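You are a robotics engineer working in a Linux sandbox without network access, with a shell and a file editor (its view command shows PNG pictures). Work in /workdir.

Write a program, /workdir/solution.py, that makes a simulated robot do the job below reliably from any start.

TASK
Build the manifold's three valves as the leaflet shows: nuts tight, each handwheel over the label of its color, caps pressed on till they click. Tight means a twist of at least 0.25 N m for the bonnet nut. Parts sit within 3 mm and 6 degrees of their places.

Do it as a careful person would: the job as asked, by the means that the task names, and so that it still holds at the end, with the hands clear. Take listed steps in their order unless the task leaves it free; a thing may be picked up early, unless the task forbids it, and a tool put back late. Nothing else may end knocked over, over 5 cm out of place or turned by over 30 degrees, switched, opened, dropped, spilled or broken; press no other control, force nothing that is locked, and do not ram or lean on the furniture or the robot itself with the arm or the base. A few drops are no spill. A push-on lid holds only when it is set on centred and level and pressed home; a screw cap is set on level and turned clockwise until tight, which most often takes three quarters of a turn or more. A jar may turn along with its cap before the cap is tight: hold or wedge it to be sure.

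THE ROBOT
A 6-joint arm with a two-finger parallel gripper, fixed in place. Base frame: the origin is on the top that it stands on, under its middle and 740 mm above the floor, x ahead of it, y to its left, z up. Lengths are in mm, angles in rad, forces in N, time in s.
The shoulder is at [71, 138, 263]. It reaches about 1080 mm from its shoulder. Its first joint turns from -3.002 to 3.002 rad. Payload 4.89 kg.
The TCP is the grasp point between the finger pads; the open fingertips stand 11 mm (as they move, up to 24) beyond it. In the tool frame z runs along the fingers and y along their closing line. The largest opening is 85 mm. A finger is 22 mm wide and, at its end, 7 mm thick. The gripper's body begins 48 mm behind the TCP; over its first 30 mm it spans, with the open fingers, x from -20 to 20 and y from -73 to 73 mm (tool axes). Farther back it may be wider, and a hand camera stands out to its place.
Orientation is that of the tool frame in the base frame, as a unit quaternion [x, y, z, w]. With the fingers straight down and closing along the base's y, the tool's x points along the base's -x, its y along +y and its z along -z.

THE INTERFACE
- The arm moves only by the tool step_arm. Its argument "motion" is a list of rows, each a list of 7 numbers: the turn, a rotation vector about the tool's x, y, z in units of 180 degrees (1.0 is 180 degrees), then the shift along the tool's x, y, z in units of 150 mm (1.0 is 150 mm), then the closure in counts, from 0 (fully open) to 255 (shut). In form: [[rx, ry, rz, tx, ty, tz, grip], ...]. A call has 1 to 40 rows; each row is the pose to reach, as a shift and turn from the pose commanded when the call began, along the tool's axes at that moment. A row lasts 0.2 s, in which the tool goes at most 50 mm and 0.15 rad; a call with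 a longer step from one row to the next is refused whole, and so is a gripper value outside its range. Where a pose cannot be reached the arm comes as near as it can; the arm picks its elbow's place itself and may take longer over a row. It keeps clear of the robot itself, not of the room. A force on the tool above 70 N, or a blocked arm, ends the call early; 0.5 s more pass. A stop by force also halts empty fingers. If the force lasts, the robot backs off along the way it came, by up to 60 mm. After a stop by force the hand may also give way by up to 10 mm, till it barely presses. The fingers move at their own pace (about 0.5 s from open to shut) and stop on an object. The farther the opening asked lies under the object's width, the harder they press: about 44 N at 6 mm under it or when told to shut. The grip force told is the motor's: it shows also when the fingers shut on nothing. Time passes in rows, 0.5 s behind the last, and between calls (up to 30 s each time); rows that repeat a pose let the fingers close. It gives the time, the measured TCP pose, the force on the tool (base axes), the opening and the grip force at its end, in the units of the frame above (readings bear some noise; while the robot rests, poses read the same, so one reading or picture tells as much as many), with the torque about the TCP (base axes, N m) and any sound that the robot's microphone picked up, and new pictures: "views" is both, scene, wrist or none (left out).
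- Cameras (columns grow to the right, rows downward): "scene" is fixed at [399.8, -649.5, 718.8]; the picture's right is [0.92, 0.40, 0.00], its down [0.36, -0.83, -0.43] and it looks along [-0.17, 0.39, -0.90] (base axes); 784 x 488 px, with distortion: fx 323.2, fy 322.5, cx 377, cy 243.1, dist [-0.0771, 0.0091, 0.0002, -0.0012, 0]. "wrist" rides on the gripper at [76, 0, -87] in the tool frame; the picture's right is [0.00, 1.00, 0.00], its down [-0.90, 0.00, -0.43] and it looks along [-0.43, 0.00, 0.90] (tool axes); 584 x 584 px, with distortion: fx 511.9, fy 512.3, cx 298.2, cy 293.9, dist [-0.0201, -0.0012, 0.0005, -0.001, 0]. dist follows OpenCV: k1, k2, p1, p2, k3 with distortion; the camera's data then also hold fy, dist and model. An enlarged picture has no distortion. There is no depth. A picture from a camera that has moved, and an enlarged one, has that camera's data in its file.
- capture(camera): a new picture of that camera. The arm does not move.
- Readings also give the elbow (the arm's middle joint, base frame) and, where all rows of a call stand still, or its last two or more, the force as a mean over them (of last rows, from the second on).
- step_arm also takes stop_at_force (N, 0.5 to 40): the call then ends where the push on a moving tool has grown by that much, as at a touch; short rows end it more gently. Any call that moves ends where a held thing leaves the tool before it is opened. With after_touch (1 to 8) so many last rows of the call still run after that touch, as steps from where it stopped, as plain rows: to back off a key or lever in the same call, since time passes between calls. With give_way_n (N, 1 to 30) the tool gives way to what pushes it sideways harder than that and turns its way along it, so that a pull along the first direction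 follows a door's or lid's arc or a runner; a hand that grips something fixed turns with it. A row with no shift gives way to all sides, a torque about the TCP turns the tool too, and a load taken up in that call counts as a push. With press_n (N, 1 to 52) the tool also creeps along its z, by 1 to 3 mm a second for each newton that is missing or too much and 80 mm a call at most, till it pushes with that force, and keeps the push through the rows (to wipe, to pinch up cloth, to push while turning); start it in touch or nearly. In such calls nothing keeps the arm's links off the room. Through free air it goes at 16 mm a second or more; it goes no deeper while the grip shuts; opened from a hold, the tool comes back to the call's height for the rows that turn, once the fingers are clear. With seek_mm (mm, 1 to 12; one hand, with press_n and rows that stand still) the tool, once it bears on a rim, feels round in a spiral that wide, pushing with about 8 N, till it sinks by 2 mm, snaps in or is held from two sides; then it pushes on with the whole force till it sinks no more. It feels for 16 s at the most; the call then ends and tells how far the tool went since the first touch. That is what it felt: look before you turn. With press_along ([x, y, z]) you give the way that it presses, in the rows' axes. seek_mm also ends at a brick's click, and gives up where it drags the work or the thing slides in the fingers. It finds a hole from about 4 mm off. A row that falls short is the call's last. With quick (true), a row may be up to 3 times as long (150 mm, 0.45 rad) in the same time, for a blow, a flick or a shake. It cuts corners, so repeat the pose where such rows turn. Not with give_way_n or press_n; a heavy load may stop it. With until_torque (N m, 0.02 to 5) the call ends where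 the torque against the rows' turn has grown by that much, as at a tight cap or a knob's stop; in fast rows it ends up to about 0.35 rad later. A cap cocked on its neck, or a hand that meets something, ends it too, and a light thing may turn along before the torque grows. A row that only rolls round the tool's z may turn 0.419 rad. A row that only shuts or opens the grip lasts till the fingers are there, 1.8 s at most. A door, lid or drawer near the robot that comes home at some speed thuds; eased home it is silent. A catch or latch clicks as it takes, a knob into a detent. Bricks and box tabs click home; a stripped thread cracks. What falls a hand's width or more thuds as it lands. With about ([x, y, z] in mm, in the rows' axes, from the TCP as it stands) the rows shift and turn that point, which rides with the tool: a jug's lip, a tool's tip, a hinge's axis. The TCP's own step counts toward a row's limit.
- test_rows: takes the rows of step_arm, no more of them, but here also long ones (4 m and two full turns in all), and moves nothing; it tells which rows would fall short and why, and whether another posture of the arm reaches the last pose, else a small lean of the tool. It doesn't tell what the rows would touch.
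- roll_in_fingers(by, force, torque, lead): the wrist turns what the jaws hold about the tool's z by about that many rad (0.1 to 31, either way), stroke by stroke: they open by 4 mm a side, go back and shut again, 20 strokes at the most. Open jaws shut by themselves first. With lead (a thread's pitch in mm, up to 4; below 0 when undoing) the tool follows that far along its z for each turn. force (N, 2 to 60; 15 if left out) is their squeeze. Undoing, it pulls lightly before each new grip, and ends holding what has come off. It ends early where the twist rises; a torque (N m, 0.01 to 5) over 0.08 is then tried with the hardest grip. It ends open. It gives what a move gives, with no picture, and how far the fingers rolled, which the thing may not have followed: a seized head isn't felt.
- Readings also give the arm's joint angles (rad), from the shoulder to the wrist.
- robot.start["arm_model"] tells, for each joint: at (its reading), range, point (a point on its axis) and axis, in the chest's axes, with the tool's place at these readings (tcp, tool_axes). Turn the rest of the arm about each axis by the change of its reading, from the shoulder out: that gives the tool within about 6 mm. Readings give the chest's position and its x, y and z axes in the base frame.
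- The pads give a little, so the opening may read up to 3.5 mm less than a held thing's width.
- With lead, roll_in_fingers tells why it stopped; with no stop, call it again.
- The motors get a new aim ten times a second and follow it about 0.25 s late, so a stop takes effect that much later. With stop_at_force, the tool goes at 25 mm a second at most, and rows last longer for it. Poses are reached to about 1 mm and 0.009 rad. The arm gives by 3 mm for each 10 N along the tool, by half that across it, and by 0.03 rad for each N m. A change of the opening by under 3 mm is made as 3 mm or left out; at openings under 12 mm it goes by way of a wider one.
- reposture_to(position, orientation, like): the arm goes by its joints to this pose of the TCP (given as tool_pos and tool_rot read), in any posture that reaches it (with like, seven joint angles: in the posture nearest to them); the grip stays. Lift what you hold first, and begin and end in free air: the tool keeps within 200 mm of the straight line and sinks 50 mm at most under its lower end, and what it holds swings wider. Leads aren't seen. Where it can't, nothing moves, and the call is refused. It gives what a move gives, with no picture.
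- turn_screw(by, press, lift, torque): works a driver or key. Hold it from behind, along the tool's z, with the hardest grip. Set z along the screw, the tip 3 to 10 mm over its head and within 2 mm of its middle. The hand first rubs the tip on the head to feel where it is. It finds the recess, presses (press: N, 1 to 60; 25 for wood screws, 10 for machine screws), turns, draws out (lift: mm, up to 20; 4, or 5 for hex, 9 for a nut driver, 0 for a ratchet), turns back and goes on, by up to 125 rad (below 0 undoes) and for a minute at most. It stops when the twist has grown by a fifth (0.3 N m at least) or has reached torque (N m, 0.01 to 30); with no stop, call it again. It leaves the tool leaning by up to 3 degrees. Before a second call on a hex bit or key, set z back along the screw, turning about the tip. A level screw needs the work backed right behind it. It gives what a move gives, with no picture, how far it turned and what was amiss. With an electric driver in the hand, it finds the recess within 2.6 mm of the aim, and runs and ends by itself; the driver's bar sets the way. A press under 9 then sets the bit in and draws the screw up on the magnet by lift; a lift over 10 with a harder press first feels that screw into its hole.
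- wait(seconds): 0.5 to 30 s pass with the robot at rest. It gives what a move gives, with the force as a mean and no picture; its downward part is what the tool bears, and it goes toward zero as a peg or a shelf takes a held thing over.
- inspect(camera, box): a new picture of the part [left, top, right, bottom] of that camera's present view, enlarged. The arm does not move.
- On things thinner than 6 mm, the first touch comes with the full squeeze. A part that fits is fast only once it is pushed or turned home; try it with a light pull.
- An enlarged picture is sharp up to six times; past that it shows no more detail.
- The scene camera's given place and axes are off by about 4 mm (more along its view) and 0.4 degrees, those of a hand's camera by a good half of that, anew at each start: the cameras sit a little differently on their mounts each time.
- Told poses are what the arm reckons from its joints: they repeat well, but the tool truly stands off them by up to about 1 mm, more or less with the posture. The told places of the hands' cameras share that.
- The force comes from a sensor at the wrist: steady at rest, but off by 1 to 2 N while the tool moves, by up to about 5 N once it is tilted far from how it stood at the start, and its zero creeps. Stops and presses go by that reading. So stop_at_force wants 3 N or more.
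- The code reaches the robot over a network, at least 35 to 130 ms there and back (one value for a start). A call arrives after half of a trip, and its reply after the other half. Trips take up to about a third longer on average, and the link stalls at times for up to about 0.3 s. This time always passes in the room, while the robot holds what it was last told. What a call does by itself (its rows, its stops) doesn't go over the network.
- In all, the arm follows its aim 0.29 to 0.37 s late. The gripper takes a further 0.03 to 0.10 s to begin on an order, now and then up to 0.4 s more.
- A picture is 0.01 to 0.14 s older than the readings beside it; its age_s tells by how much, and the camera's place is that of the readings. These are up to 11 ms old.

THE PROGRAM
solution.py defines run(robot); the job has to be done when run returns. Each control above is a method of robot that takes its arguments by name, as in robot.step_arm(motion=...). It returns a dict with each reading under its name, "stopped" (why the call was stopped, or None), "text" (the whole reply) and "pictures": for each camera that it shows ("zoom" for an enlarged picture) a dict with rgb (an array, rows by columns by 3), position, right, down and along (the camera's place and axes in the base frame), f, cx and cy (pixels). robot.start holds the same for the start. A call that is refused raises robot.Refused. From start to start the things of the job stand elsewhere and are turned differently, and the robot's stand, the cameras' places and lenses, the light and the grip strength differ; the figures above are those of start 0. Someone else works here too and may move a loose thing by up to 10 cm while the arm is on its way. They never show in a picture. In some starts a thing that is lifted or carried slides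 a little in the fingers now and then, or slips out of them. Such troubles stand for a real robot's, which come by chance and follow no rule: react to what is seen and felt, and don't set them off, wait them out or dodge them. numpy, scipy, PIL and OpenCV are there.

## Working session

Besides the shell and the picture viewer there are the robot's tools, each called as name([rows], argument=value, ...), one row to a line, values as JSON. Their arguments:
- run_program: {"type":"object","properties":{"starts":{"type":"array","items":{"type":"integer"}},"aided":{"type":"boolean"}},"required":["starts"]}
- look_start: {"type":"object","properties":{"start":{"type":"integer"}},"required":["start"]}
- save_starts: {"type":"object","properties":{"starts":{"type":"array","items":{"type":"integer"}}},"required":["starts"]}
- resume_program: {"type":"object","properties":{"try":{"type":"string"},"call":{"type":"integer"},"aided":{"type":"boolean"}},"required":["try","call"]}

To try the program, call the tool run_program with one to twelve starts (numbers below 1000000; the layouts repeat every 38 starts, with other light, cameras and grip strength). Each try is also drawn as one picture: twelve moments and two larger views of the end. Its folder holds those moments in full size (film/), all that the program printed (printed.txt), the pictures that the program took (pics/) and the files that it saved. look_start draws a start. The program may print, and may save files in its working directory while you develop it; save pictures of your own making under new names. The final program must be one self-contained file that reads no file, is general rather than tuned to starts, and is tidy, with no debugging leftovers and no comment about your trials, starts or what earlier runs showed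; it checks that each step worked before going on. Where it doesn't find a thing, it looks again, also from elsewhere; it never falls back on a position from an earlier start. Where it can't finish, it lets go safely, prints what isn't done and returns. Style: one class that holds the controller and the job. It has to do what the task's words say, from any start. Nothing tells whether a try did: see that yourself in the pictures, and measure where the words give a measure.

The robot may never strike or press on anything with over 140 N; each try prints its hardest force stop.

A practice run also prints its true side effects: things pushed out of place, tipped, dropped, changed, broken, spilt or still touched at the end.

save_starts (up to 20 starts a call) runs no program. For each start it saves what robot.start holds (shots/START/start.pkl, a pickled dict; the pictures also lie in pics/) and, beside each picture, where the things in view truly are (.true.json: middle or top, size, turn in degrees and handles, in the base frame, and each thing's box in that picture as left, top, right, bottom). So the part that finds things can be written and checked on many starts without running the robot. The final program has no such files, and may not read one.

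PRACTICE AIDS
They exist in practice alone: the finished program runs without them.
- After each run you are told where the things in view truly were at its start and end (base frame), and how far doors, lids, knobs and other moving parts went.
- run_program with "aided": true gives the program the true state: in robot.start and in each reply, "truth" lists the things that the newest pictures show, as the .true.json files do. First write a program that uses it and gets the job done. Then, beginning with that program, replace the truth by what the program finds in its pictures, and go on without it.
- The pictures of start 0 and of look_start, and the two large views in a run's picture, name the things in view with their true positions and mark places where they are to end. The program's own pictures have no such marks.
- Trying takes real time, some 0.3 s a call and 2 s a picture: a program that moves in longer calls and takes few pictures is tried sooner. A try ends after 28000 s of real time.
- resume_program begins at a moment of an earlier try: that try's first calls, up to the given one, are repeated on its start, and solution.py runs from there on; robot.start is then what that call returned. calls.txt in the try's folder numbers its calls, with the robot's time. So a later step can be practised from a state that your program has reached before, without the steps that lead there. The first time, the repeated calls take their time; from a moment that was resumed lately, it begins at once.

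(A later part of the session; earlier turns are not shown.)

run_program(starts=[88,89,90,91,92,93,94,95,96,97,98,99])

```text
start 88: the program ran to its end; ended at 1051 s after 445 calls; force stops 0; side effects: none; picture: runs/052_start88/film.png
truly, at the start (base frame, mm): valve cartridge middle [229.0, -448.0, 32.0], turned 6.0 degrees; chrome cover middle [62.0, -629.0, 11.0], turned 98.0 degrees; blue handwheel middle [-9.0, -391.0, 8.0], turned 69.0 degrees; valve cartridge middle [394.0, -580.0, 32.0], turned -81.0 degrees; chrome cover middle [51.0, -447.0, 11.0], turned -36.0 degrees; red handwheel middle [-187.0, -602.0, 8.0], turned -92.0 degrees; valve cartridge middle [409.0, -635.0, 32.0], turned -124.0 degrees; chrome cover middle [-49.0, -510.0, 11.0], turned -150.0 degrees; green handwheel middle [165.0, -411.0, 8.0], turned 128.0 degrees; bonnet nut middle [166.0, -775.0, 8.0], turned 27.0 degrees; stem cap middle [223.0, -796.0, 8.0], turned 118.0 degrees; bonnet nut middle [403.0, -831.0, 8.0], turned 35.0 degrees; stem cap middle [307.0, -480.0, 8.0], turned -62.0 degrees; bonnet nut middle [520.0, -835.0, 8.0], turned 123.0 degrees; stem cap middle [109.0, -685.0, 8.0], turned -62.0 degrees
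truly, at the end (base frame, mm): chrome cover middle [262.0, -686.0, 85.0], turned -1.0 degrees; blue handwheel middle [261.0, -686.0, 114.0], turned 66.0 degrees; valve cartridge middle [127.0, -551.0, 98.0], turned -111.0 degrees; chrome cover middle [195.0, -618.0, 85.0], turned -26.0 degrees; red handwheel middle [194.0, -619.0, 114.0], turned 90.0 degrees; chrome cover middle [128.0, -552.0, 85.0], turned -169.0 degrees; green handwheel middle [128.0, -551.0, 114.0], turned 130.0 degrees; stem cap middle [261.0, -686.0, 130.0], turned 120.0 degrees; stem cap middle [127.0, -551.0, 130.0], turned -82.0 degrees; stem cap middle [194.0, -618.0, 130.0], turned -62.0 degrees; leaflet middle [4.0, -809.0, 133.0], turned 135.0 degrees; cartridge holder middle [318.0, -799.0, 9.0], turned 135.0 degrees

start 89: the program ran to its end; ended at 1068 s after 462 calls; force stops 0; side effects: none; picture: runs/052_start89/film.png
truly, at the start (base frame, mm): valve cartridge middle [265.0, -544.0, 32.0], turned 88.0 degrees; chrome cover middle [371.0, -603.0, 11.0], turned -110.0 degrees; blue handwheel middle [-223.0, -582.0, 8.0], turned 66.0 degrees; valve cartridge middle [263.0, -931.0, 32.0], turned 78.0 degrees; chrome cover middle [-27.0, -390.0, 11.0], turned -46.0 degrees; red handwheel middle [86.0, -662.0, 8.0], turned 19.0 degrees; valve cartridge middle [403.0, -472.0, 32.0], turned 92.0 degrees; chrome cover middle [-30.0, -510.0, 11.0], turned -114.0 degrees; green handwheel middle [154.0, -381.0, 8.0], turned -2.0 degrees; bonnet nut middle [368.0, -888.0, 8.0], turned -116.0 degrees; stem cap middle [451.0, -514.0, 8.0], turned -3.0 degrees; bonnet nut middle [184.0, -784.0, 8.0], turned -164.0 degrees; stem cap middle [9.0, -598.0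, 8.0], turned -58.0 degrees; bonnet nut middle [449.0, -774.0, 8.0], turned 69.0 degrees; stem cap middle [455.0, -632.0, 8.0], turned -117.0 degrees
truly, at the end (base frame, mm): chrome cover middle [261.0, -686.0, 85.0], turned -121.0 degrees; blue handwheel middle [262.0, -685.0, 114.0], turned 130.0 degrees; valve cartridge middle [127.0, -552.0, 98.0], turned 77.0 degrees; chrome cover middle [128.0, -552.0, 85.0], turned -60.0 degrees; red handwheel middle [195.0, -619.0, 114.0], turned 1.0 degrees; chrome cover middle [195.0, -618.0, 85.0], turned 96.0 degrees; green handwheel middle [127.0, -552.0, 114.0], turned -59.0 degrees; stem cap middle [127.0, -552.0, 130.0], turned -32.0 degrees; stem cap middle [195.0, -619.0, 130.0], turned -38.0 degrees; stem cap middle [262.0, -685.0, 130.0], turned -139.0 degrees; leaflet middle [4.0, -809.0, 133.0], turned 135.0 degrees; cartridge holder middle [318.0, -799.0, 9.0], turned 135.0 degrees

start 90: the program ran to its end; ended at 1096 s after 441 calls; force stops 0; side effects: none; picture: runs/052_start90/film.png
truly, at the start (base frame, mm): valve cartridge middle [565.0, -439.0, 32.0], turned 176.0 degrees; chrome cover middle [407.0, -422.0, 11.0], turned -164.0 degrees; blue handwheel middle [166.0, -298.0, 8.0], turned 169.0 degrees; valve cartridge middle [848.0, -380.0, 32.0], turned 27.0 degrees; chrome cover middle [344.0, -128.0, 11.0], turned -97.0 degrees; red handwheel middle [144.0, -540.0, 8.0], turned 75.0 degrees; valve cartridge middle [603.0, -62.0, 32.0], turned 15.0 degrees; chrome cover middle [197.0, -447.0, 11.0], turned -102.0 degrees; green handwheel middle [255.0, -365.0, 8.0], turned 12.0 degrees; bonnet nut middle [758.0, -479.0, 8.0], turned 109.0 degrees; stem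 cap middle [487.0, -421.0, 8.0], turned -76.0 degrees; bonnet nut middle [884.0, -293.0, 8.0], turned -139.0 degrees; stem cap middle [243.0, -286.0, 8.0], turned -32.0 degrees; bonnet nut middle [665.0, -126.0, 8.0], turned -76.0 degrees; stem cap middle [324.0, -401.0, 8.0], turned 47.0 degrees
truly, at the end (base frame, mm): chrome cover middle [570.0, -301.0, 85.0], turned -143.0 degrees; blue handwheel middle [570.0, -301.0, 114.0], turned -126.0 degrees; valve cartridge middle [380.0, -300.0, 98.0], turned -10.0 degrees; chrome cover middle [475.0, -300.0, 85.0], turned -97.0 degrees; red handwheel middle [475.0, -301.0, 114.0], turned 119.0 degrees; chrome cover middle [380.0, -299.0, 85.0], turned -71.0 degrees; green handwheel middle [380.0, -300.0, 114.0], turned 32.0 degrees; stem cap middle [570.0, -300.0, 130.0], turned -66.0 degrees; stem cap middle [380.0, -300.0, 130.0], turned -32.0 degrees; stem cap middle [475.0, -300.0, 130.0], turned 68.0 degrees; leaflet middle [475.0, -569.0, 133.0], turned 180.0 degrees; cartridge holder middle [690.0, -340.0, 9.0], turned 180.0 degrees
A cartridge fell out of the fingers.
A nut fell out of the fingers.
A nut slid in the fingers.

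start 91: the program ran to its end; ended at 1244 s after 500 calls; force stops 0; side effects: none; picture: runs/052_start91/film.png
truly, at the start (base frame, mm): valve cartridge middle [67.0, -531.0, 32.0], turned -166.0 degrees; chrome cover middle [325.0, -355.0, 11.0], turned -149.0 degrees; blue handwheel middle [-129.0, -362.0, 8.0], turned 129.0 degrees; valve cartridge middle [161.0, -681.0, 32.0], turned -70.0 degrees; chrome cover middle [-36.0, -503.0, 11.0], turned 39.0 degrees; red handwheel middle [-253.0, -517.0, 8.0], turned 95.0 degrees; valve cartridge middle [214.0, -822.0, 32.0], turned 47.0 degrees; chrome cover middle [-35.0, -390.0, 11.0], turned 67.0 degrees; green handwheel middle [123.0, -260.0, 8.0], turned -158.0 degrees; bonnet nut middle [183.0, -909.0, 8.0], turned 119.0 degrees; stem cap middle [268.0, -429.0, 8.0], turned 139.0 degrees; bonnet nut middle [256.0, -868.0, 8.0], turned 108.0 degrees; stem cap middle [233.0, -323.0, 8.0], turned 101.0 degrees; bonnet nut middle [368.0, -783.0, 8.0], turned 71.0 degrees; stem cap middle [52.0, -333.0, 8.0], turned 175.0 degrees
truly, at the end (base frame, mm): chrome cover middle [226.0, -579.0, 85.0], turned -150.0 degrees; blue handwheel middle [226.0, -580.0, 114.0], turned 117.0 degrees; chrome cover middle [159.0, -513.0, 85.0], turned -22.0 degrees; red handwheel middle [159.0, -512.0, 114.0], turned -90.0 degrees; valve cartridge middle [92.0, -445.0, 98.0], turned -3.0 degrees; chrome cover middle [92.0, -446.0, 85.0], turned -172.0 degrees; green handwheel middle [92.0, -445.0, 114.0], turned -160.0 degrees; stem cap middle [226.0, -580.0, 130.0], turned 127.0 degrees; stem cap middle [159.0, -512.0, 130.0], turned 92.0 degrees; stem cap middle [92.0, -445.0, 130.0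], turned -46.0 degrees; leaflet middle [-31.0, -703.0, 133.0], turned 135.0 degrees; cartridge holder middle [283.0, -693.0, 9.0], turned 135.0 degrees
A nut fell out of the fingers.
A cover slid in the fingers.

start 92: the program ran to its end; ended at 1032 s after 429 calls; force stops 0; side effects: none; picture: runs/052_start92/film.png
truly, at the start (base frame, mm): valve cartridge middle [801.0, -394.0, 32.0], turned 161.0 degrees; chrome cover middle [335.0, -134.0, 11.0], turned 104.0 degrees; blue handwheel middle [175.0, -334.0, 8.0], turned -32.0 degrees; valve cartridge middle [751.0, -499.0, 32.0], turned -93.0 degrees; chrome cover middle [337.0, -421.0, 11.0], turned -28.0 degrees; red handwheel middle [217.0, -481.0, 8.0], turned 164.0 degrees; valve cartridge middle [560.0, -48.0, 32.0], turned 107.0 degrees; chrome cover middle [450.0, -427.0, 11.0], turned 88.0 degrees; green handwheel middle [264.0, -304.0, 8.0], turned 69.0 degrees; bonnet nut middle [625.0, -129.0, 8.0], turned -149.0 degrees; stem cap middle [194.0, -253.0, 8.0], turned 48.0 degrees; bonnet nut middle [825.0, -309.0, 8.0], turned -46.0 degrees; stem cap middle [276.0, -229.0, 8.0], turned -8.0 degrees; bonnet nut middle [526.0, -419.0, 8.0], turned -27.0 degrees; stem cap middle [446.0, -113.0, 8.0], turned 145.0 degrees; flat filter screen middle [10.0, -335.0, 11.0], turned -168.0 degrees
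truly, at the end (base frame, mm): chrome cover middle [381.0, -300.0, 85.0], turned 95.0 degrees; blue handwheel middle [570.0, -300.0, 114.0], turned 27.0 degrees; valve cartridge middle [380.0, -300.0, 98.0], turned -120.0 degrees; chrome cover middle [475.0, -300.0, 85.0], turned -6.0 degrees; red handwheel middle [475.0, -300.0, 114.0], turned 179.0 degrees; chrome cover middle [570.0, -300.0, 85.0], turned 108.0 degrees; green handwheel middle [380.0, -300.0, 114.0], turned 39.0 degrees; stem cap middle [380.0, -300.0, 130.0], turned 67.0 degrees; stem cap middle [475.0, -300.0, 130.0], turned 2.0 degrees; stem cap middle [570.0, -300.0, 130.0], turned 132.0 degrees; leaflet middle [475.0, -569.0, 133.0], turned 180.0 degrees; cartridge holder middle [690.0, -340.0, 9.0], turned 180.0 degrees

start 93: the program ran to its end; ended at 1378 s after 549 calls; force stops 0; side effects: none; picture: runs/052_start93/film.png
truly, at the start (base frame, mm): valve cartridge middle [119.0, -652.0, 32.0], turned 80.0 degrees; chrome cover middle [-193.0, -497.0, 11.0], turned 10.0 degrees; blue handwheel middle [229.0, -347.0, 8.0], turned -119.0 degrees; valve cartridge middle [366.0, -471.0, 32.0], turned -113.0 degrees; chrome cover middle [-229.0, -409.0, 11.0], turned -27.0 degrees; red handwheel middle [-98.0, -404.0, 8.0], turned 141.0 degrees; valve cartridge middle [420.0, -503.0, 32.0], turned 4.0 degrees; chrome cover middle [85.0, -251.0, 11.0], turned -104.0 degrees; green handwheel middle [-23.0, -281.0, 8.0], turned 22.0 degrees; bonnet nut middle [295.0, -456.0, 8.0], turned 150.0 degrees; stem cap middle [159.0, -706.0, 8.0], turned 10.0 degrees; bonnet nut middle [434.0, -816.0, 8.0], turned -125.0 degrees; stem cap middle [87.0, -547.0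, 8.0], turned -100.0 degrees; bonnet nut middle [381.0, -701.0, 8.0], turned -179.0 degrees; stem cap middle [71.0, -604.0, 8.0], turned 126.0 degrees
truly, at the end (base frame, mm): chrome cover middle [92.0, -446.0, 85.0], turned -55.0 degrees; blue handwheel middle [227.0, -580.0, 114.0], turned -128.0 degrees; chrome cover middle [159.0, -512.0, 85.0], turned -76.0 degrees; red handwheel middle [159.0, -512.0, 114.0], turned 110.0 degrees; valve cartridge middle [92.0, -445.0, 98.0], turned -37.0 degrees; chrome cover middle [227.0, -579.0, 85.0], turned -104.0 degrees; green handwheel middle [92.0, -445.0, 114.0], turned 0.0 degrees; stem cap middle [227.0, -579.0, 130.0], turned 40.0 degrees; stem cap middle [159.0, -512.0, 130.0], turned 140.0 degrees; stem cap middle [92.0, -445.0, 130.0], turned 116.0 degrees; leaflet middle [-31.0, -703.0, 133.0], turned 135.0 degrees; cartridge holder middle [283.0, -693.0, 9.0], turned 135.0 degrees

start 94: the program ran to its end; ended at 1211 s after 483 calls; force stops 0; side effects: none; picture: runs/052_start94/film.png
truly, at the start (base frame, mm): valve cartridge middle [132.0, -822.0, 32.0], turned -116.0 degrees; chrome cover middle [200.0, -294.0, 11.0], turned -175.0 degrees; blue handwheel middle [71.0, -260.0, 8.0], turned 66.0 degrees; valve cartridge middle [235.0, -782.0, 32.0], turned -171.0 degrees; chrome cover middle [-110.0, -470.0, 11.0], turned 133.0 degrees; red handwheel middle [-279.0, -429.0, 8.0], turned -154.0 degrees; valve cartridge middle [184.0, -858.0, 32.0], turned -82.0 degrees; chrome cover middle [-55.0, -531.0, 11.0], turned -123.0 degrees; green handwheel middle [-89.0, -331.0, 8.0], turned 94.0 degrees; bonnet nut middle [33.0, -631.0, 8.0], turned -72.0 degrees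; stem cap middle [317.0, -471.0, 8.0], turned 72.0 degrees; bonnet nut middle [207.0, -473.0, 8.0], turned 40.0 degrees; stem cap middle [121.0, -701.0, 8.0], turned 15.0 degrees; bonnet nut middle [360.0, -534.0, 8.0], turned -69.0 degrees; stem cap middle [140.0, -324.0, 8.0], turned 160.0 degrees
truly, at the end (base frame, mm): blue handwheel middle [156.0, -580.0, 114.0], turned 62.0 degrees; chrome cover middle [21.0, -445.0, 85.0], turned 84.0 degrees; red handwheel middle [88.0, -513.0, 114.0], turned 140.0 degrees; valve cartridge middle [21.0, -445.0, 98.0], turned -102.0 degrees; chrome cover middle [155.0, -580.0, 85.0], turned -112.0 degrees; green handwheel middle [21.0, -445.0, 114.0], turned 0.0 degrees; stem cap middle [21.0, -445.0, 130.0], turned 42.0 degrees; stem cap middle [156.0, -580.0, 130.0], turned -6.0 degrees; stem cap middle [88.0, -512.0, 130.0], turned 160.0 degrees; leaflet middle [-102.0, -703.0, 133.0], turned 135.0 degrees; cartridge holder middle [212.0, -693.0, 9.0], turned 135.0 degrees

start 95: the program ran to its end; ended at 1405 s after 564 calls; force stops 0; side effects: none; picture: runs/052_start95/film.png
truly, at the start (base frame, mm): valve cartridge middle [411.0, -672.0, 32.0], turned -167.0 degrees; chrome cover middle [-112.0, -344.0, 11.0], turned -129.0 degrees; blue handwheel middle [99.0, -239.0, 8.0], turned -41.0 degrees; valve cartridge middle [220.0, -796.0, 32.0], turned 49.0 degrees; chrome cover middle [208.0, -201.0, 11.0], turned 4.0 degrees; red handwheel middle [-239.0, -352.0, 8.0], turned -37.0 degrees; valve cartridge middle [413.0, -434.0, 32.0], turned -66.0 degrees; chrome cover middle [43.0, -480.0, 11.0], turned -34.0 degrees; green handwheel middle [-8.0, -340.0, 8.0], turned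 146.0 degrees; bonnet nut middle [351.0, -455.0, 8.0], turned 114.0 degrees; stem cap middle [239.0, -346.0, 8.0], turned 173.0 degrees; bonnet nut middle [338.0, -763.0, 8.0], turned 69.0 degrees; stem cap middle [355.0, -527.0, 8.0], turned -125.0 degrees; bonnet nut middle [98.0, -529.0, 8.0], turned 158.0 degrees; stem cap middle [133.0, -573.0, 8.0], turned 28.0 degrees; leaflet middle [-25.0, -628.0, 133.0], turned 136.0 degrees
truly, at the end (base frame, mm): chrome cover middle [160.0, -441.0, 85.0], turned -121.0 degrees; blue handwheel middle [227.0, -509.0, 114.0], turned -39.0 degrees; valve cartridge middle [92.0, -375.0, 98.0], turned -152.0 degrees; chrome cover middle [92.0, -375.0, 85.0], turned 124.0 degrees; red handwheel middle [160.0, -442.0, 114.0], turned -80.0 degrees; chrome cover middle [227.0, -509.0, 85.0], turned 165.0 degrees; green handwheel middle [92.0, -375.0, 114.0], turned 40.0 degrees; stem cap middle [159.0, -442.0, 130.0], turned 153.0 degrees; stem cap middle [92.0, -375.0, 130.0], turned 26.0 degrees; stem cap middle [227.0, -509.0, 130.0], turned 30.0 degrees; leaflet middle [-25.0, -628.0, 133.0], turned 136.0 degrees; cartridge holder middle [283.0, -622.0, 9.0], turned 135.0 degrees
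A cartridge fell out of the fingers.

start 96: the program ran to its end; ended at 1078 s after 468 calls; force stops 0; side effects: none; picture: runs/052_start96/film.png
truly, at the start (base frame, mm): valve cartridge middle [292.0, -378.0, 32.0], turned 124.0 degrees; chrome cover middle [53.0, -381.0, 11.0], turned -97.0 degrees; blue handwheel middle [219.0, -304.0, 8.0], turned 125.0 degrees; valve cartridge middle [436.0, -797.0, 32.0], turned 28.0 degrees; chrome cover middle [-75.0, -430.0, 11.0], turned -70.0 degrees; red handwheel middle [-185.0, -585.0, 8.0], turned 16.0 degrees; valve cartridge middle [128.0, -609.0, 32.0], turned -85.0 degrees; chrome cover middle [-42.0, -534.0, 11.0], turned 124.0 degrees; green handwheel middle [107.0, -297.0, 8.0], turned -179.0 degrees; bonnet nut middle [369.0, -407.0, 8.0], turned -99.0 degrees; stem cap middle [30.0, -516.0, 8.0], turned -59.0 degrees; bonnet nut middle [461.0, -616.0, 8.0], turned 134.0 degrees; stem cap middle [388.0, -533.0, 8.0], turned 174.0 degrees; bonnet nut middle [532.0, -732.0, 8.0], turned 162.0 degrees; stem cap middle [134.0, -387.0, 8.0], turned -56.0 degrees
truly, at the end (base frame, mm): chrome cover middle [262.0, -615.0, 85.0], turned -79.0 degrees; blue handwheel middle [262.0, -615.0, 114.0], turned 130.0 degrees; valve cartridge middle [128.0, -480.0, 98.0], turned -2.0 degrees; chrome cover middle [127.0, -481.0, 85.0], turned -99.0 degrees; red handwheel middle [194.0, -547.0, 114.0], turned 60.0 degrees; chrome cover middle [194.0, -548.0, 85.0], turned 123.0 degrees; green handwheel middle [128.0, -481.0, 114.0], turned -151.0 degrees; stem cap middle [194.0, -548.0, 130.0], turned 171.0 degrees; stem cap middle [262.0, -615.0, 130.0], turned 164.0 degrees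; stem cap middle [128.0, -480.0, 130.0], turned -53.0 degrees; leaflet middle [77.0, -782.0, 133.0], turned 137.0 degrees; cartridge holder middle [318.0, -728.0, 9.0], turned 135.0 degrees

start 97: the program ran to its end; ended at 1329 s after 525 calls; force stops 0; side effects: none; picture: runs/052_start97/film.png
truly, at the start (base frame, mm): valve cartridge middle [196.0, -357.0, 32.0], turned 60.0 degrees; chrome cover middle [13.0, -256.0, 11.0], turned -74.0 degrees; blue handwheel middle [-308.0, -466.0, 8.0], turned 97.0 degrees; valve cartridge middle [325.0, -440.0, 32.0], turned -49.0 degrees; chrome cover middle [-39.0, -332.0, 11.0], turned -64.0 degrees; red handwheel middle [-217.0, -397.0, 8.0], turned 138.0 degrees; valve cartridge middle [173.0, -682.0, 32.0], turned -23.0 degrees; chrome cover middle [-103.0, -397.0, 11.0], turned -47.0 degrees; green handwheel middle [-134.0, -301.0, 8.0], turned 143.0 degrees; bonnet nut middle [405.0, -706.0, 8.0], turned 150.0 degrees; stem cap middle [222.0, -397.0, 8.0], turned -27.0 degrees; bonnet nut middle [2.0, -594.0, 8.0], turned -50.0 degrees; stem cap middle [364.0, -657.0, 8.0], turned -46.0 degrees; bonnet nut middle [310.0, -828.0, 8.0], turned -13.0 degrees; stem cap middle [-29.0, -549.0, 8.0], turned 64.0 degrees
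truly, at the end (base frame, mm): chrome cover middle [21.0, -445.0, 85.0], turned -108.0 degrees; blue handwheel middle [156.0, -579.0, 114.0], turned 130.0 degrees; valve cartridge middle [22.0, -446.0, 98.0], turned -89.0 degrees; chrome cover middle [155.0, -580.0, 85.0], turned -85.0 degrees; red handwheel middle [89.0, -512.0, 114.0], turned 120.0 degrees; chrome cover middle [88.0, -513.0, 85.0], turned -139.0 degrees; green handwheel middle [22.0, -446.0, 114.0], turned 41.0 degrees; stem cap middle [89.0, -512.0, 130.0], turned -46.0 degrees; stem cap middle [22.0, -446.0, 130.0], turned -86.0 degrees; stem cap middle [156.0, -580.0, 130.0], turned 74.0 degrees; leaflet middle [-99.0, -700.0, 133.0], turned 135.0 degrees; cartridge holder middle [213.0, -694.0, 9.0], turned 136.0 degrees

start 98: the program ran to its end; ended at 1203 s after 501 calls; force stops 0; side effects: none; picture: runs/052_start98/film.png
truly, at the start (base frame, mm): valve cartridge middle [314.0, -415.0, 32.0], turned -135.0 degrees; chrome cover middle [341.0, -520.0, 11.0], turned 18.0 degrees; blue handwheel middle [63.0, -561.0, 8.0], turned -144.0 degrees; valve cartridge middle [430.0, -751.0, 32.0], turned 68.0 degrees; chrome cover middle [218.0, -390.0, 11.0], turned 146.0 degrees; red handwheel middle [-55.0, -402.0, 8.0], turned -74.0 degrees; valve cartridge middle [310.0, -973.0, 32.0], turned -155.0 degrees; chrome cover middle [-12.0, -495.0, 11.0], turned -63.0 degrees; green handwheel middle [183.0, -259.0, 8.0], turned -128.0 degrees; bonnet nut middle [457.0, -509.0, 8.0], turned -136.0 degrees; stem cap middle [107.0, -643.0, 8.0], turned -43.0 degrees; bonnet nut middle [348.0, -790.0, 8.0], turned 50.0 degrees; stem cap middle [157.0, -698.0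, 8.0], turned 130.0 degrees; bonnet nut middle [418.0, -876.0, 8.0], turned 85.0 degrees; stem cap middle [88.0, -297.0, 8.0], turned -93.0 degrees; leaflet middle [4.0, -738.0, 133.0], turned 135.0 degrees
truly, at the end (base frame, mm): chrome cover middle [261.0, -614.0, 85.0], turned 9.0 degrees; blue handwheel middle [261.0, -615.0, 114.0], turned 110.0 degrees; chrome cover middle [195.0, -547.0, 85.0], turned 146.0 degrees; red handwheel middle [194.0, -548.0, 114.0], turned -81.0 degrees; valve cartridge middle [127.0, -480.0, 98.0], turned -65.0 degrees; chrome cover middle [127.0, -481.0, 85.0], turned 128.0 degrees; green handwheel middle [127.0, -481.0, 114.0], turned -141.0 degrees; stem cap middle [195.0, -548.0, 130.0], turned -33.0 degrees; stem cap middle [261.0, -615.0, 130.0], turned 139.0 degrees; stem cap middle [127.0, -480.0, 130.0], turned -112.0 degrees; leaflet middle [4.0, -738.0, 133.0], turned 135.0 degrees; cartridge holder middle [318.0, -728.0, 9.0], turned 135.0 degrees

start 99: the program ran to its end; ended at 1042 s after 449 calls; force stops 0; side effects: none; picture: runs/052_start99/film.png
truly, at the start (base frame, mm): valve cartridge middle [343.0, -378.0, 32.0], turned 31.0 degrees; chrome cover middle [219.0, -285.0, 11.0], turned 140.0 degrees; blue handwheel middle [312.0, -198.0, 8.0], turned 28.0 degrees; valve cartridge middle [431.0, -146.0, 32.0], turned -102.0 degrees; chrome cover middle [326.0, -103.0, 11.0], turned -114.0 degrees; red handwheel middle [410.0, -393.0, 8.0], turned 87.0 degrees; valve cartridge middle [676.0, -499.0, 32.0], turned 112.0 degrees; chrome cover middle [184.0, -206.0, 11.0], turned 179.0 degrees; green handwheel middle [178.0, -370.0, 8.0], turned 85.0 degrees; bonnet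 nut middle [755.0, -329.0, 8.0], turned -50.0 degrees; stem cap middle [493.0, -101.0, 8.0], turned 16.0 degrees; bonnet nut middle [571.0, -135.0, 8.0], turned -48.0 degrees; stem cap middle [381.0, -220.0, 8.0], turned 177.0 degrees; bonnet nut middle [567.0, -394.0, 8.0], turned 152.0 degrees; stem cap middle [245.0, -152.0, 8.0], turned -104.0 degrees; cartridge holder middle [640.0, -340.0, 9.0], turned 180.0 degrees
truly, at the end (base frame, mm): chrome cover middle [425.0, -300.0, 85.0], turned 140.0 degrees; blue handwheel middle [520.0, -299.0, 114.0], turned 51.0 degrees; chrome cover middle [520.0, -300.0, 85.0], turned -124.0 degrees; red handwheel middle [425.0, -300.0, 114.0], turned 81.0 degrees; valve cartridge middle [330.0, -300.0, 98.0], turned 83.0 degrees; chrome cover middle [330.0, -300.0, 85.0], turned 180.0 degrees; green handwheel middle [330.0, -300.0, 114.0], turned 110.0 degrees; stem cap middle [425.0, -300.0, 130.0], turned -14.0 degrees; stem cap middle [520.0, -300.0, 130.0], turned -143.0 degrees; stem cap middle [330.0, -300.0, 130.0], turned 86.0 degrees; leaflet middle [407.0, -550.0, 133.0], turned -177.0 degrees; cartridge holder middle [640.0, -340.0, 9.0], turned 180.0 degrees
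A cover slid in the fingers.
```

```bash
cd /workdir; md5sum solution.py final.py; for s in 88 89 90 91 92 93 94 95 96 97 98 99; do echo "$s: $(tr '\n' '|' < runs/052_start$s/printed.txt | cut -c1-200)"; done; ls runs/052_start94 runs/052_start94/film; tail -3 runs/052_start94/calls.txt | cut -c1-200; grep -c roll_in runs/052_start*/calls.txt
```

```text
31a409d44490a3fba8e539b6a45bf932  solution.py
31a409d44490a3fba8e539b6a45bf932  final.py
88: 
89: 
90: A cartridge fell out of the fingers.|A nut fell out of the fingers.|A nut slid in the fingers.|
91: A nut fell out of the fingers.|A cover slid in the fingers.|
92: 
93: 
94: 
95: A cartridge fell out of the fingers.|
96: 
97: 
98: 
99: A cover slid in the fingers.|
runs/052_start94:
calls.txt
film
film.png
pics
printed.txt
solution.py

runs/052_start94/film:
00_0s.png
01_37s.png
02_61s.png
03_126s.png
04_158s.png
05_220s.png
06_275s.png
07_451s.png
08_674s.png
09_928s.png
10_1090s.png
11_1211s.png
481 1208.1 s step_arm
482 1208.5 s test_rows
483 1210.7 s step_arm
runs/052_start88/calls.txt:6
runs/052_start89/calls.txt:6
runs/052_start90/calls.txt:6
runs/052_start91/calls.txt:6
runs/052_start92/calls.txt:6
runs/052_start93/calls.txt:6
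runs/052_start94/calls.txt:6
runs/052_start95/calls.txt:6
runs/052_start96/calls.txt:6
runs/052_start97/calls.txt:6
runs/052_start98/calls.txt:6
runs/052_start99/calls.txt:6
```

View /workdir/runs/052_start94/film.png

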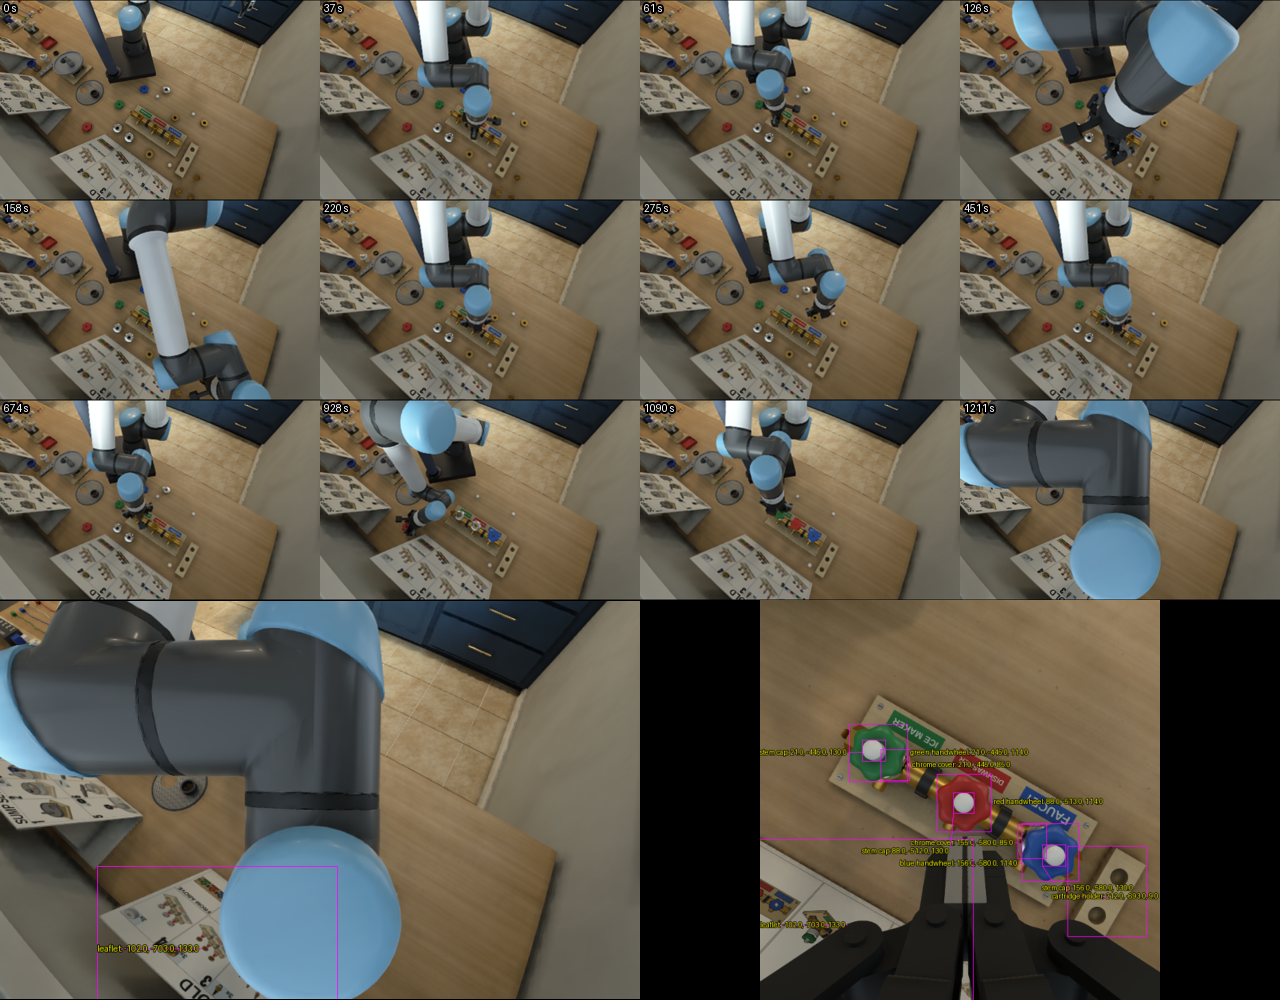

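```bash
cd /workdir; cat > /tmp/c.py <<'EOF'
from PIL import Image, ImageDraw
import glob
W=400
sheet=Image.new('RGB',(4*W,3*W))
for k,s in enumerate(range(88,100)):
    im=Image.open(f'runs/052_start{s}/film.png').convert('RGB').crop((760,600,1160,1000))
    ImageDraw.Draw(im).text((4,4),str(s),fill=(255,255,0))
    sheet.paste(im,((k%4)*W,(k//4)*W))
sheet.save('/tmp/ends.png')
ims=[Image.open(f).convert('RGB') for f in ('runs/052_start94/film/09_928s.png','runs/052_start94/film/10_1090s.png')]
print(ims[0].size)
w,h=ims[0].size
out=Image.new('RGB',(1400,560))
for k,im in enumerate(ims):
    out.paste(im.crop((int(w*.38),int(h*.48),int(w*.64),int(h*.81))).resize((700,560),Image.LANCZOS),(700*k,0))
out.save('/tmp/s.png')
EOF
python3 /tmp/c.py
```

```text
(640, 400)
```

View /tmp/ends.png

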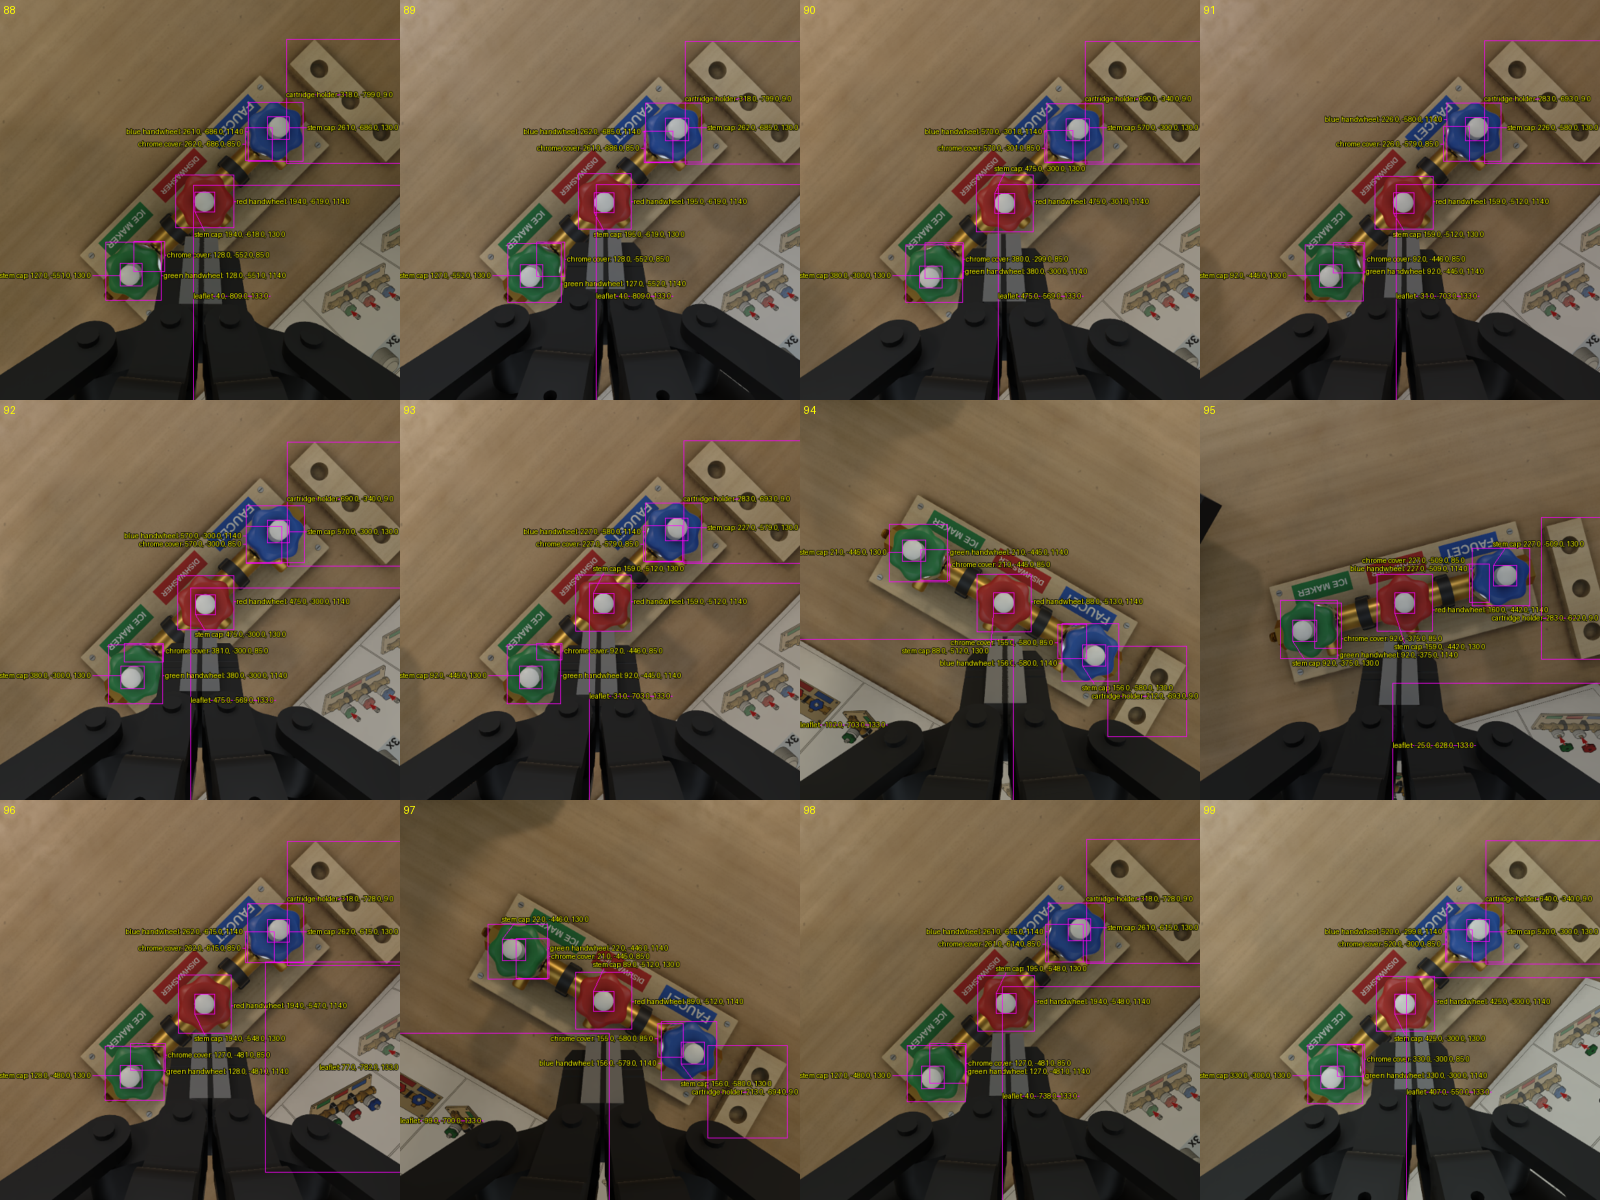

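View /tmp/s.png

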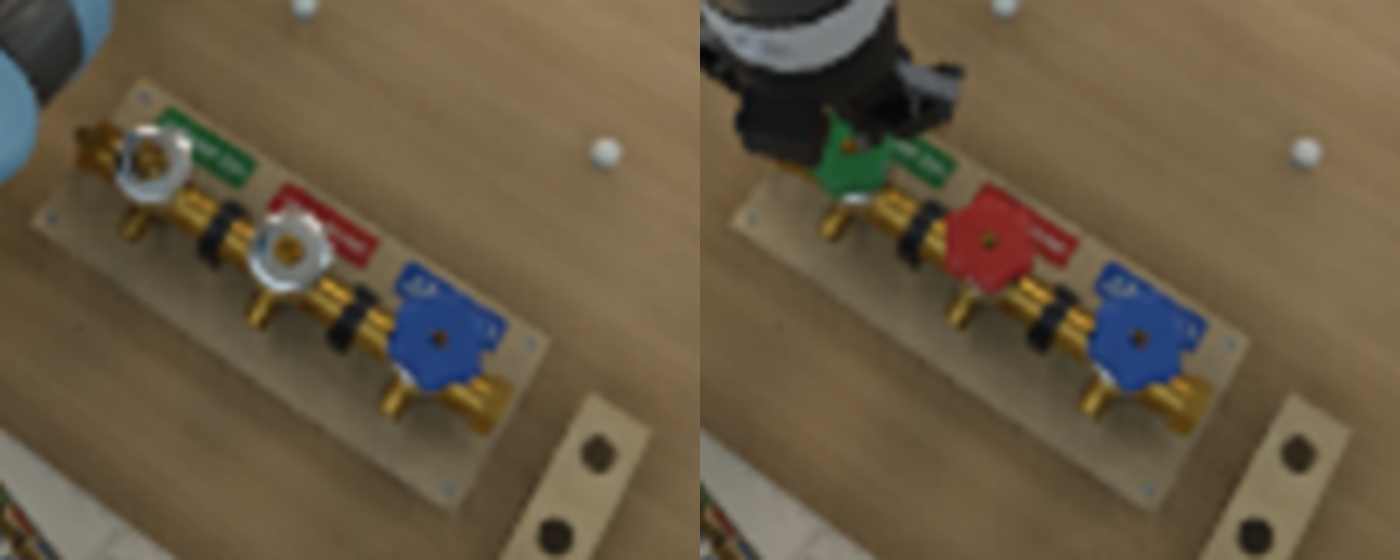

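```bash
cd /workdir; cmp solution.py runs/052_start94/solution.py && echo "same file as tested"; grep -nE "open\(|pickle|truth|\.note|\.keep|imwrite|\.save|import os|sleep|TODO|debug|trial|start [0-9]|earlier run" solution.py; echo "--- classes/defs at top level"; grep -nE "^(class|def|import|from) " solution.py; echo "--- prints"; grep -n "print(" solution.py; echo "--- inline comments"; grep -nE "\S.*  # " solution.py | cut -c1-170; tail -8 solution.py
```

```text
same file as tested
--- classes/defs at top level
9:from itertools import islice, permutations, product
10:from types import SimpleNamespace as Record
12:import cv2
13:import numpy as np
14:from scipy.ndimage import minimum_filter1d
15:from scipy.optimize import least_squares
16:from scipy.spatial.transform import Rotation
101:class ValveBuilder:
1817:def run(robot):
--- prints
1331:        print(f"A {part.kind} fell out of the fingers.")
1348:                print(f"A {part.kind} slid in the fingers.")
1803:            print("Not done: all three valves")
1806:                print(f"Not done on the {valve.colour} valve:", ", ".join(list(SHAPES)[len(valve.done):]))
1813:                print("Stopped:", repr(trouble))
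--- inline comments
68:PROPPED = (28, 56, 124, 152)  # tilts, in degrees, to try for a part that leans on something
69:NUT_TORQUE = 0.45  # N m
70:GIVE = 0.42  # how far the arm's aim lies past the tool for each newton that it presses with
72:WHITE = (-0.19, 0.28)  # how much warmer and how much cooler than the bench's wood a white thing looks
76:HOLDER, HOLDER_HOLES = (23.0, 86.0, 9.0), (-56.0, 0.0, 56.0)  # the cartridge holder's half sizes, and its holes
77:PLAN = np.arange(-900.0, 901.0, 3.0)  # the cells of a plan of the bench
90:LEANS = np.radians(np.arange(-48, 67, 6))  # the hand's lean over the bench; below 0 the camera is underneath
97:METRIC = np.array([500.0, 1.0, 1.0, 260.0, 260.0, 100.0])  # mm moved per unit of each number of a posture
98:MAST = np.array([-81.0, -178.0])  # the post on the robot's own mounting plate
118:        self.misses = []  # (where, with which tool axes) a part could not be taken
119:        self.last_lost = np.zeros(3)  # where a part was last looked for
120:        self.heard = ""  # the sounds since a part was last brought to a valve
1310:        if fit.pose[:3, 2] @ part.pose[:3, 2] < -0.9:  # seen end for end now: that has to be clearly the better fit
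1436:        if grip.band[0]:  # a finger that leans across the collar under the band would close on that instead
                stage()
            except Exception as trouble:
                print("Stopped:", repr(trouble))
        self.report()


def run(robot):
    ValveBuilder(robot).run()
```

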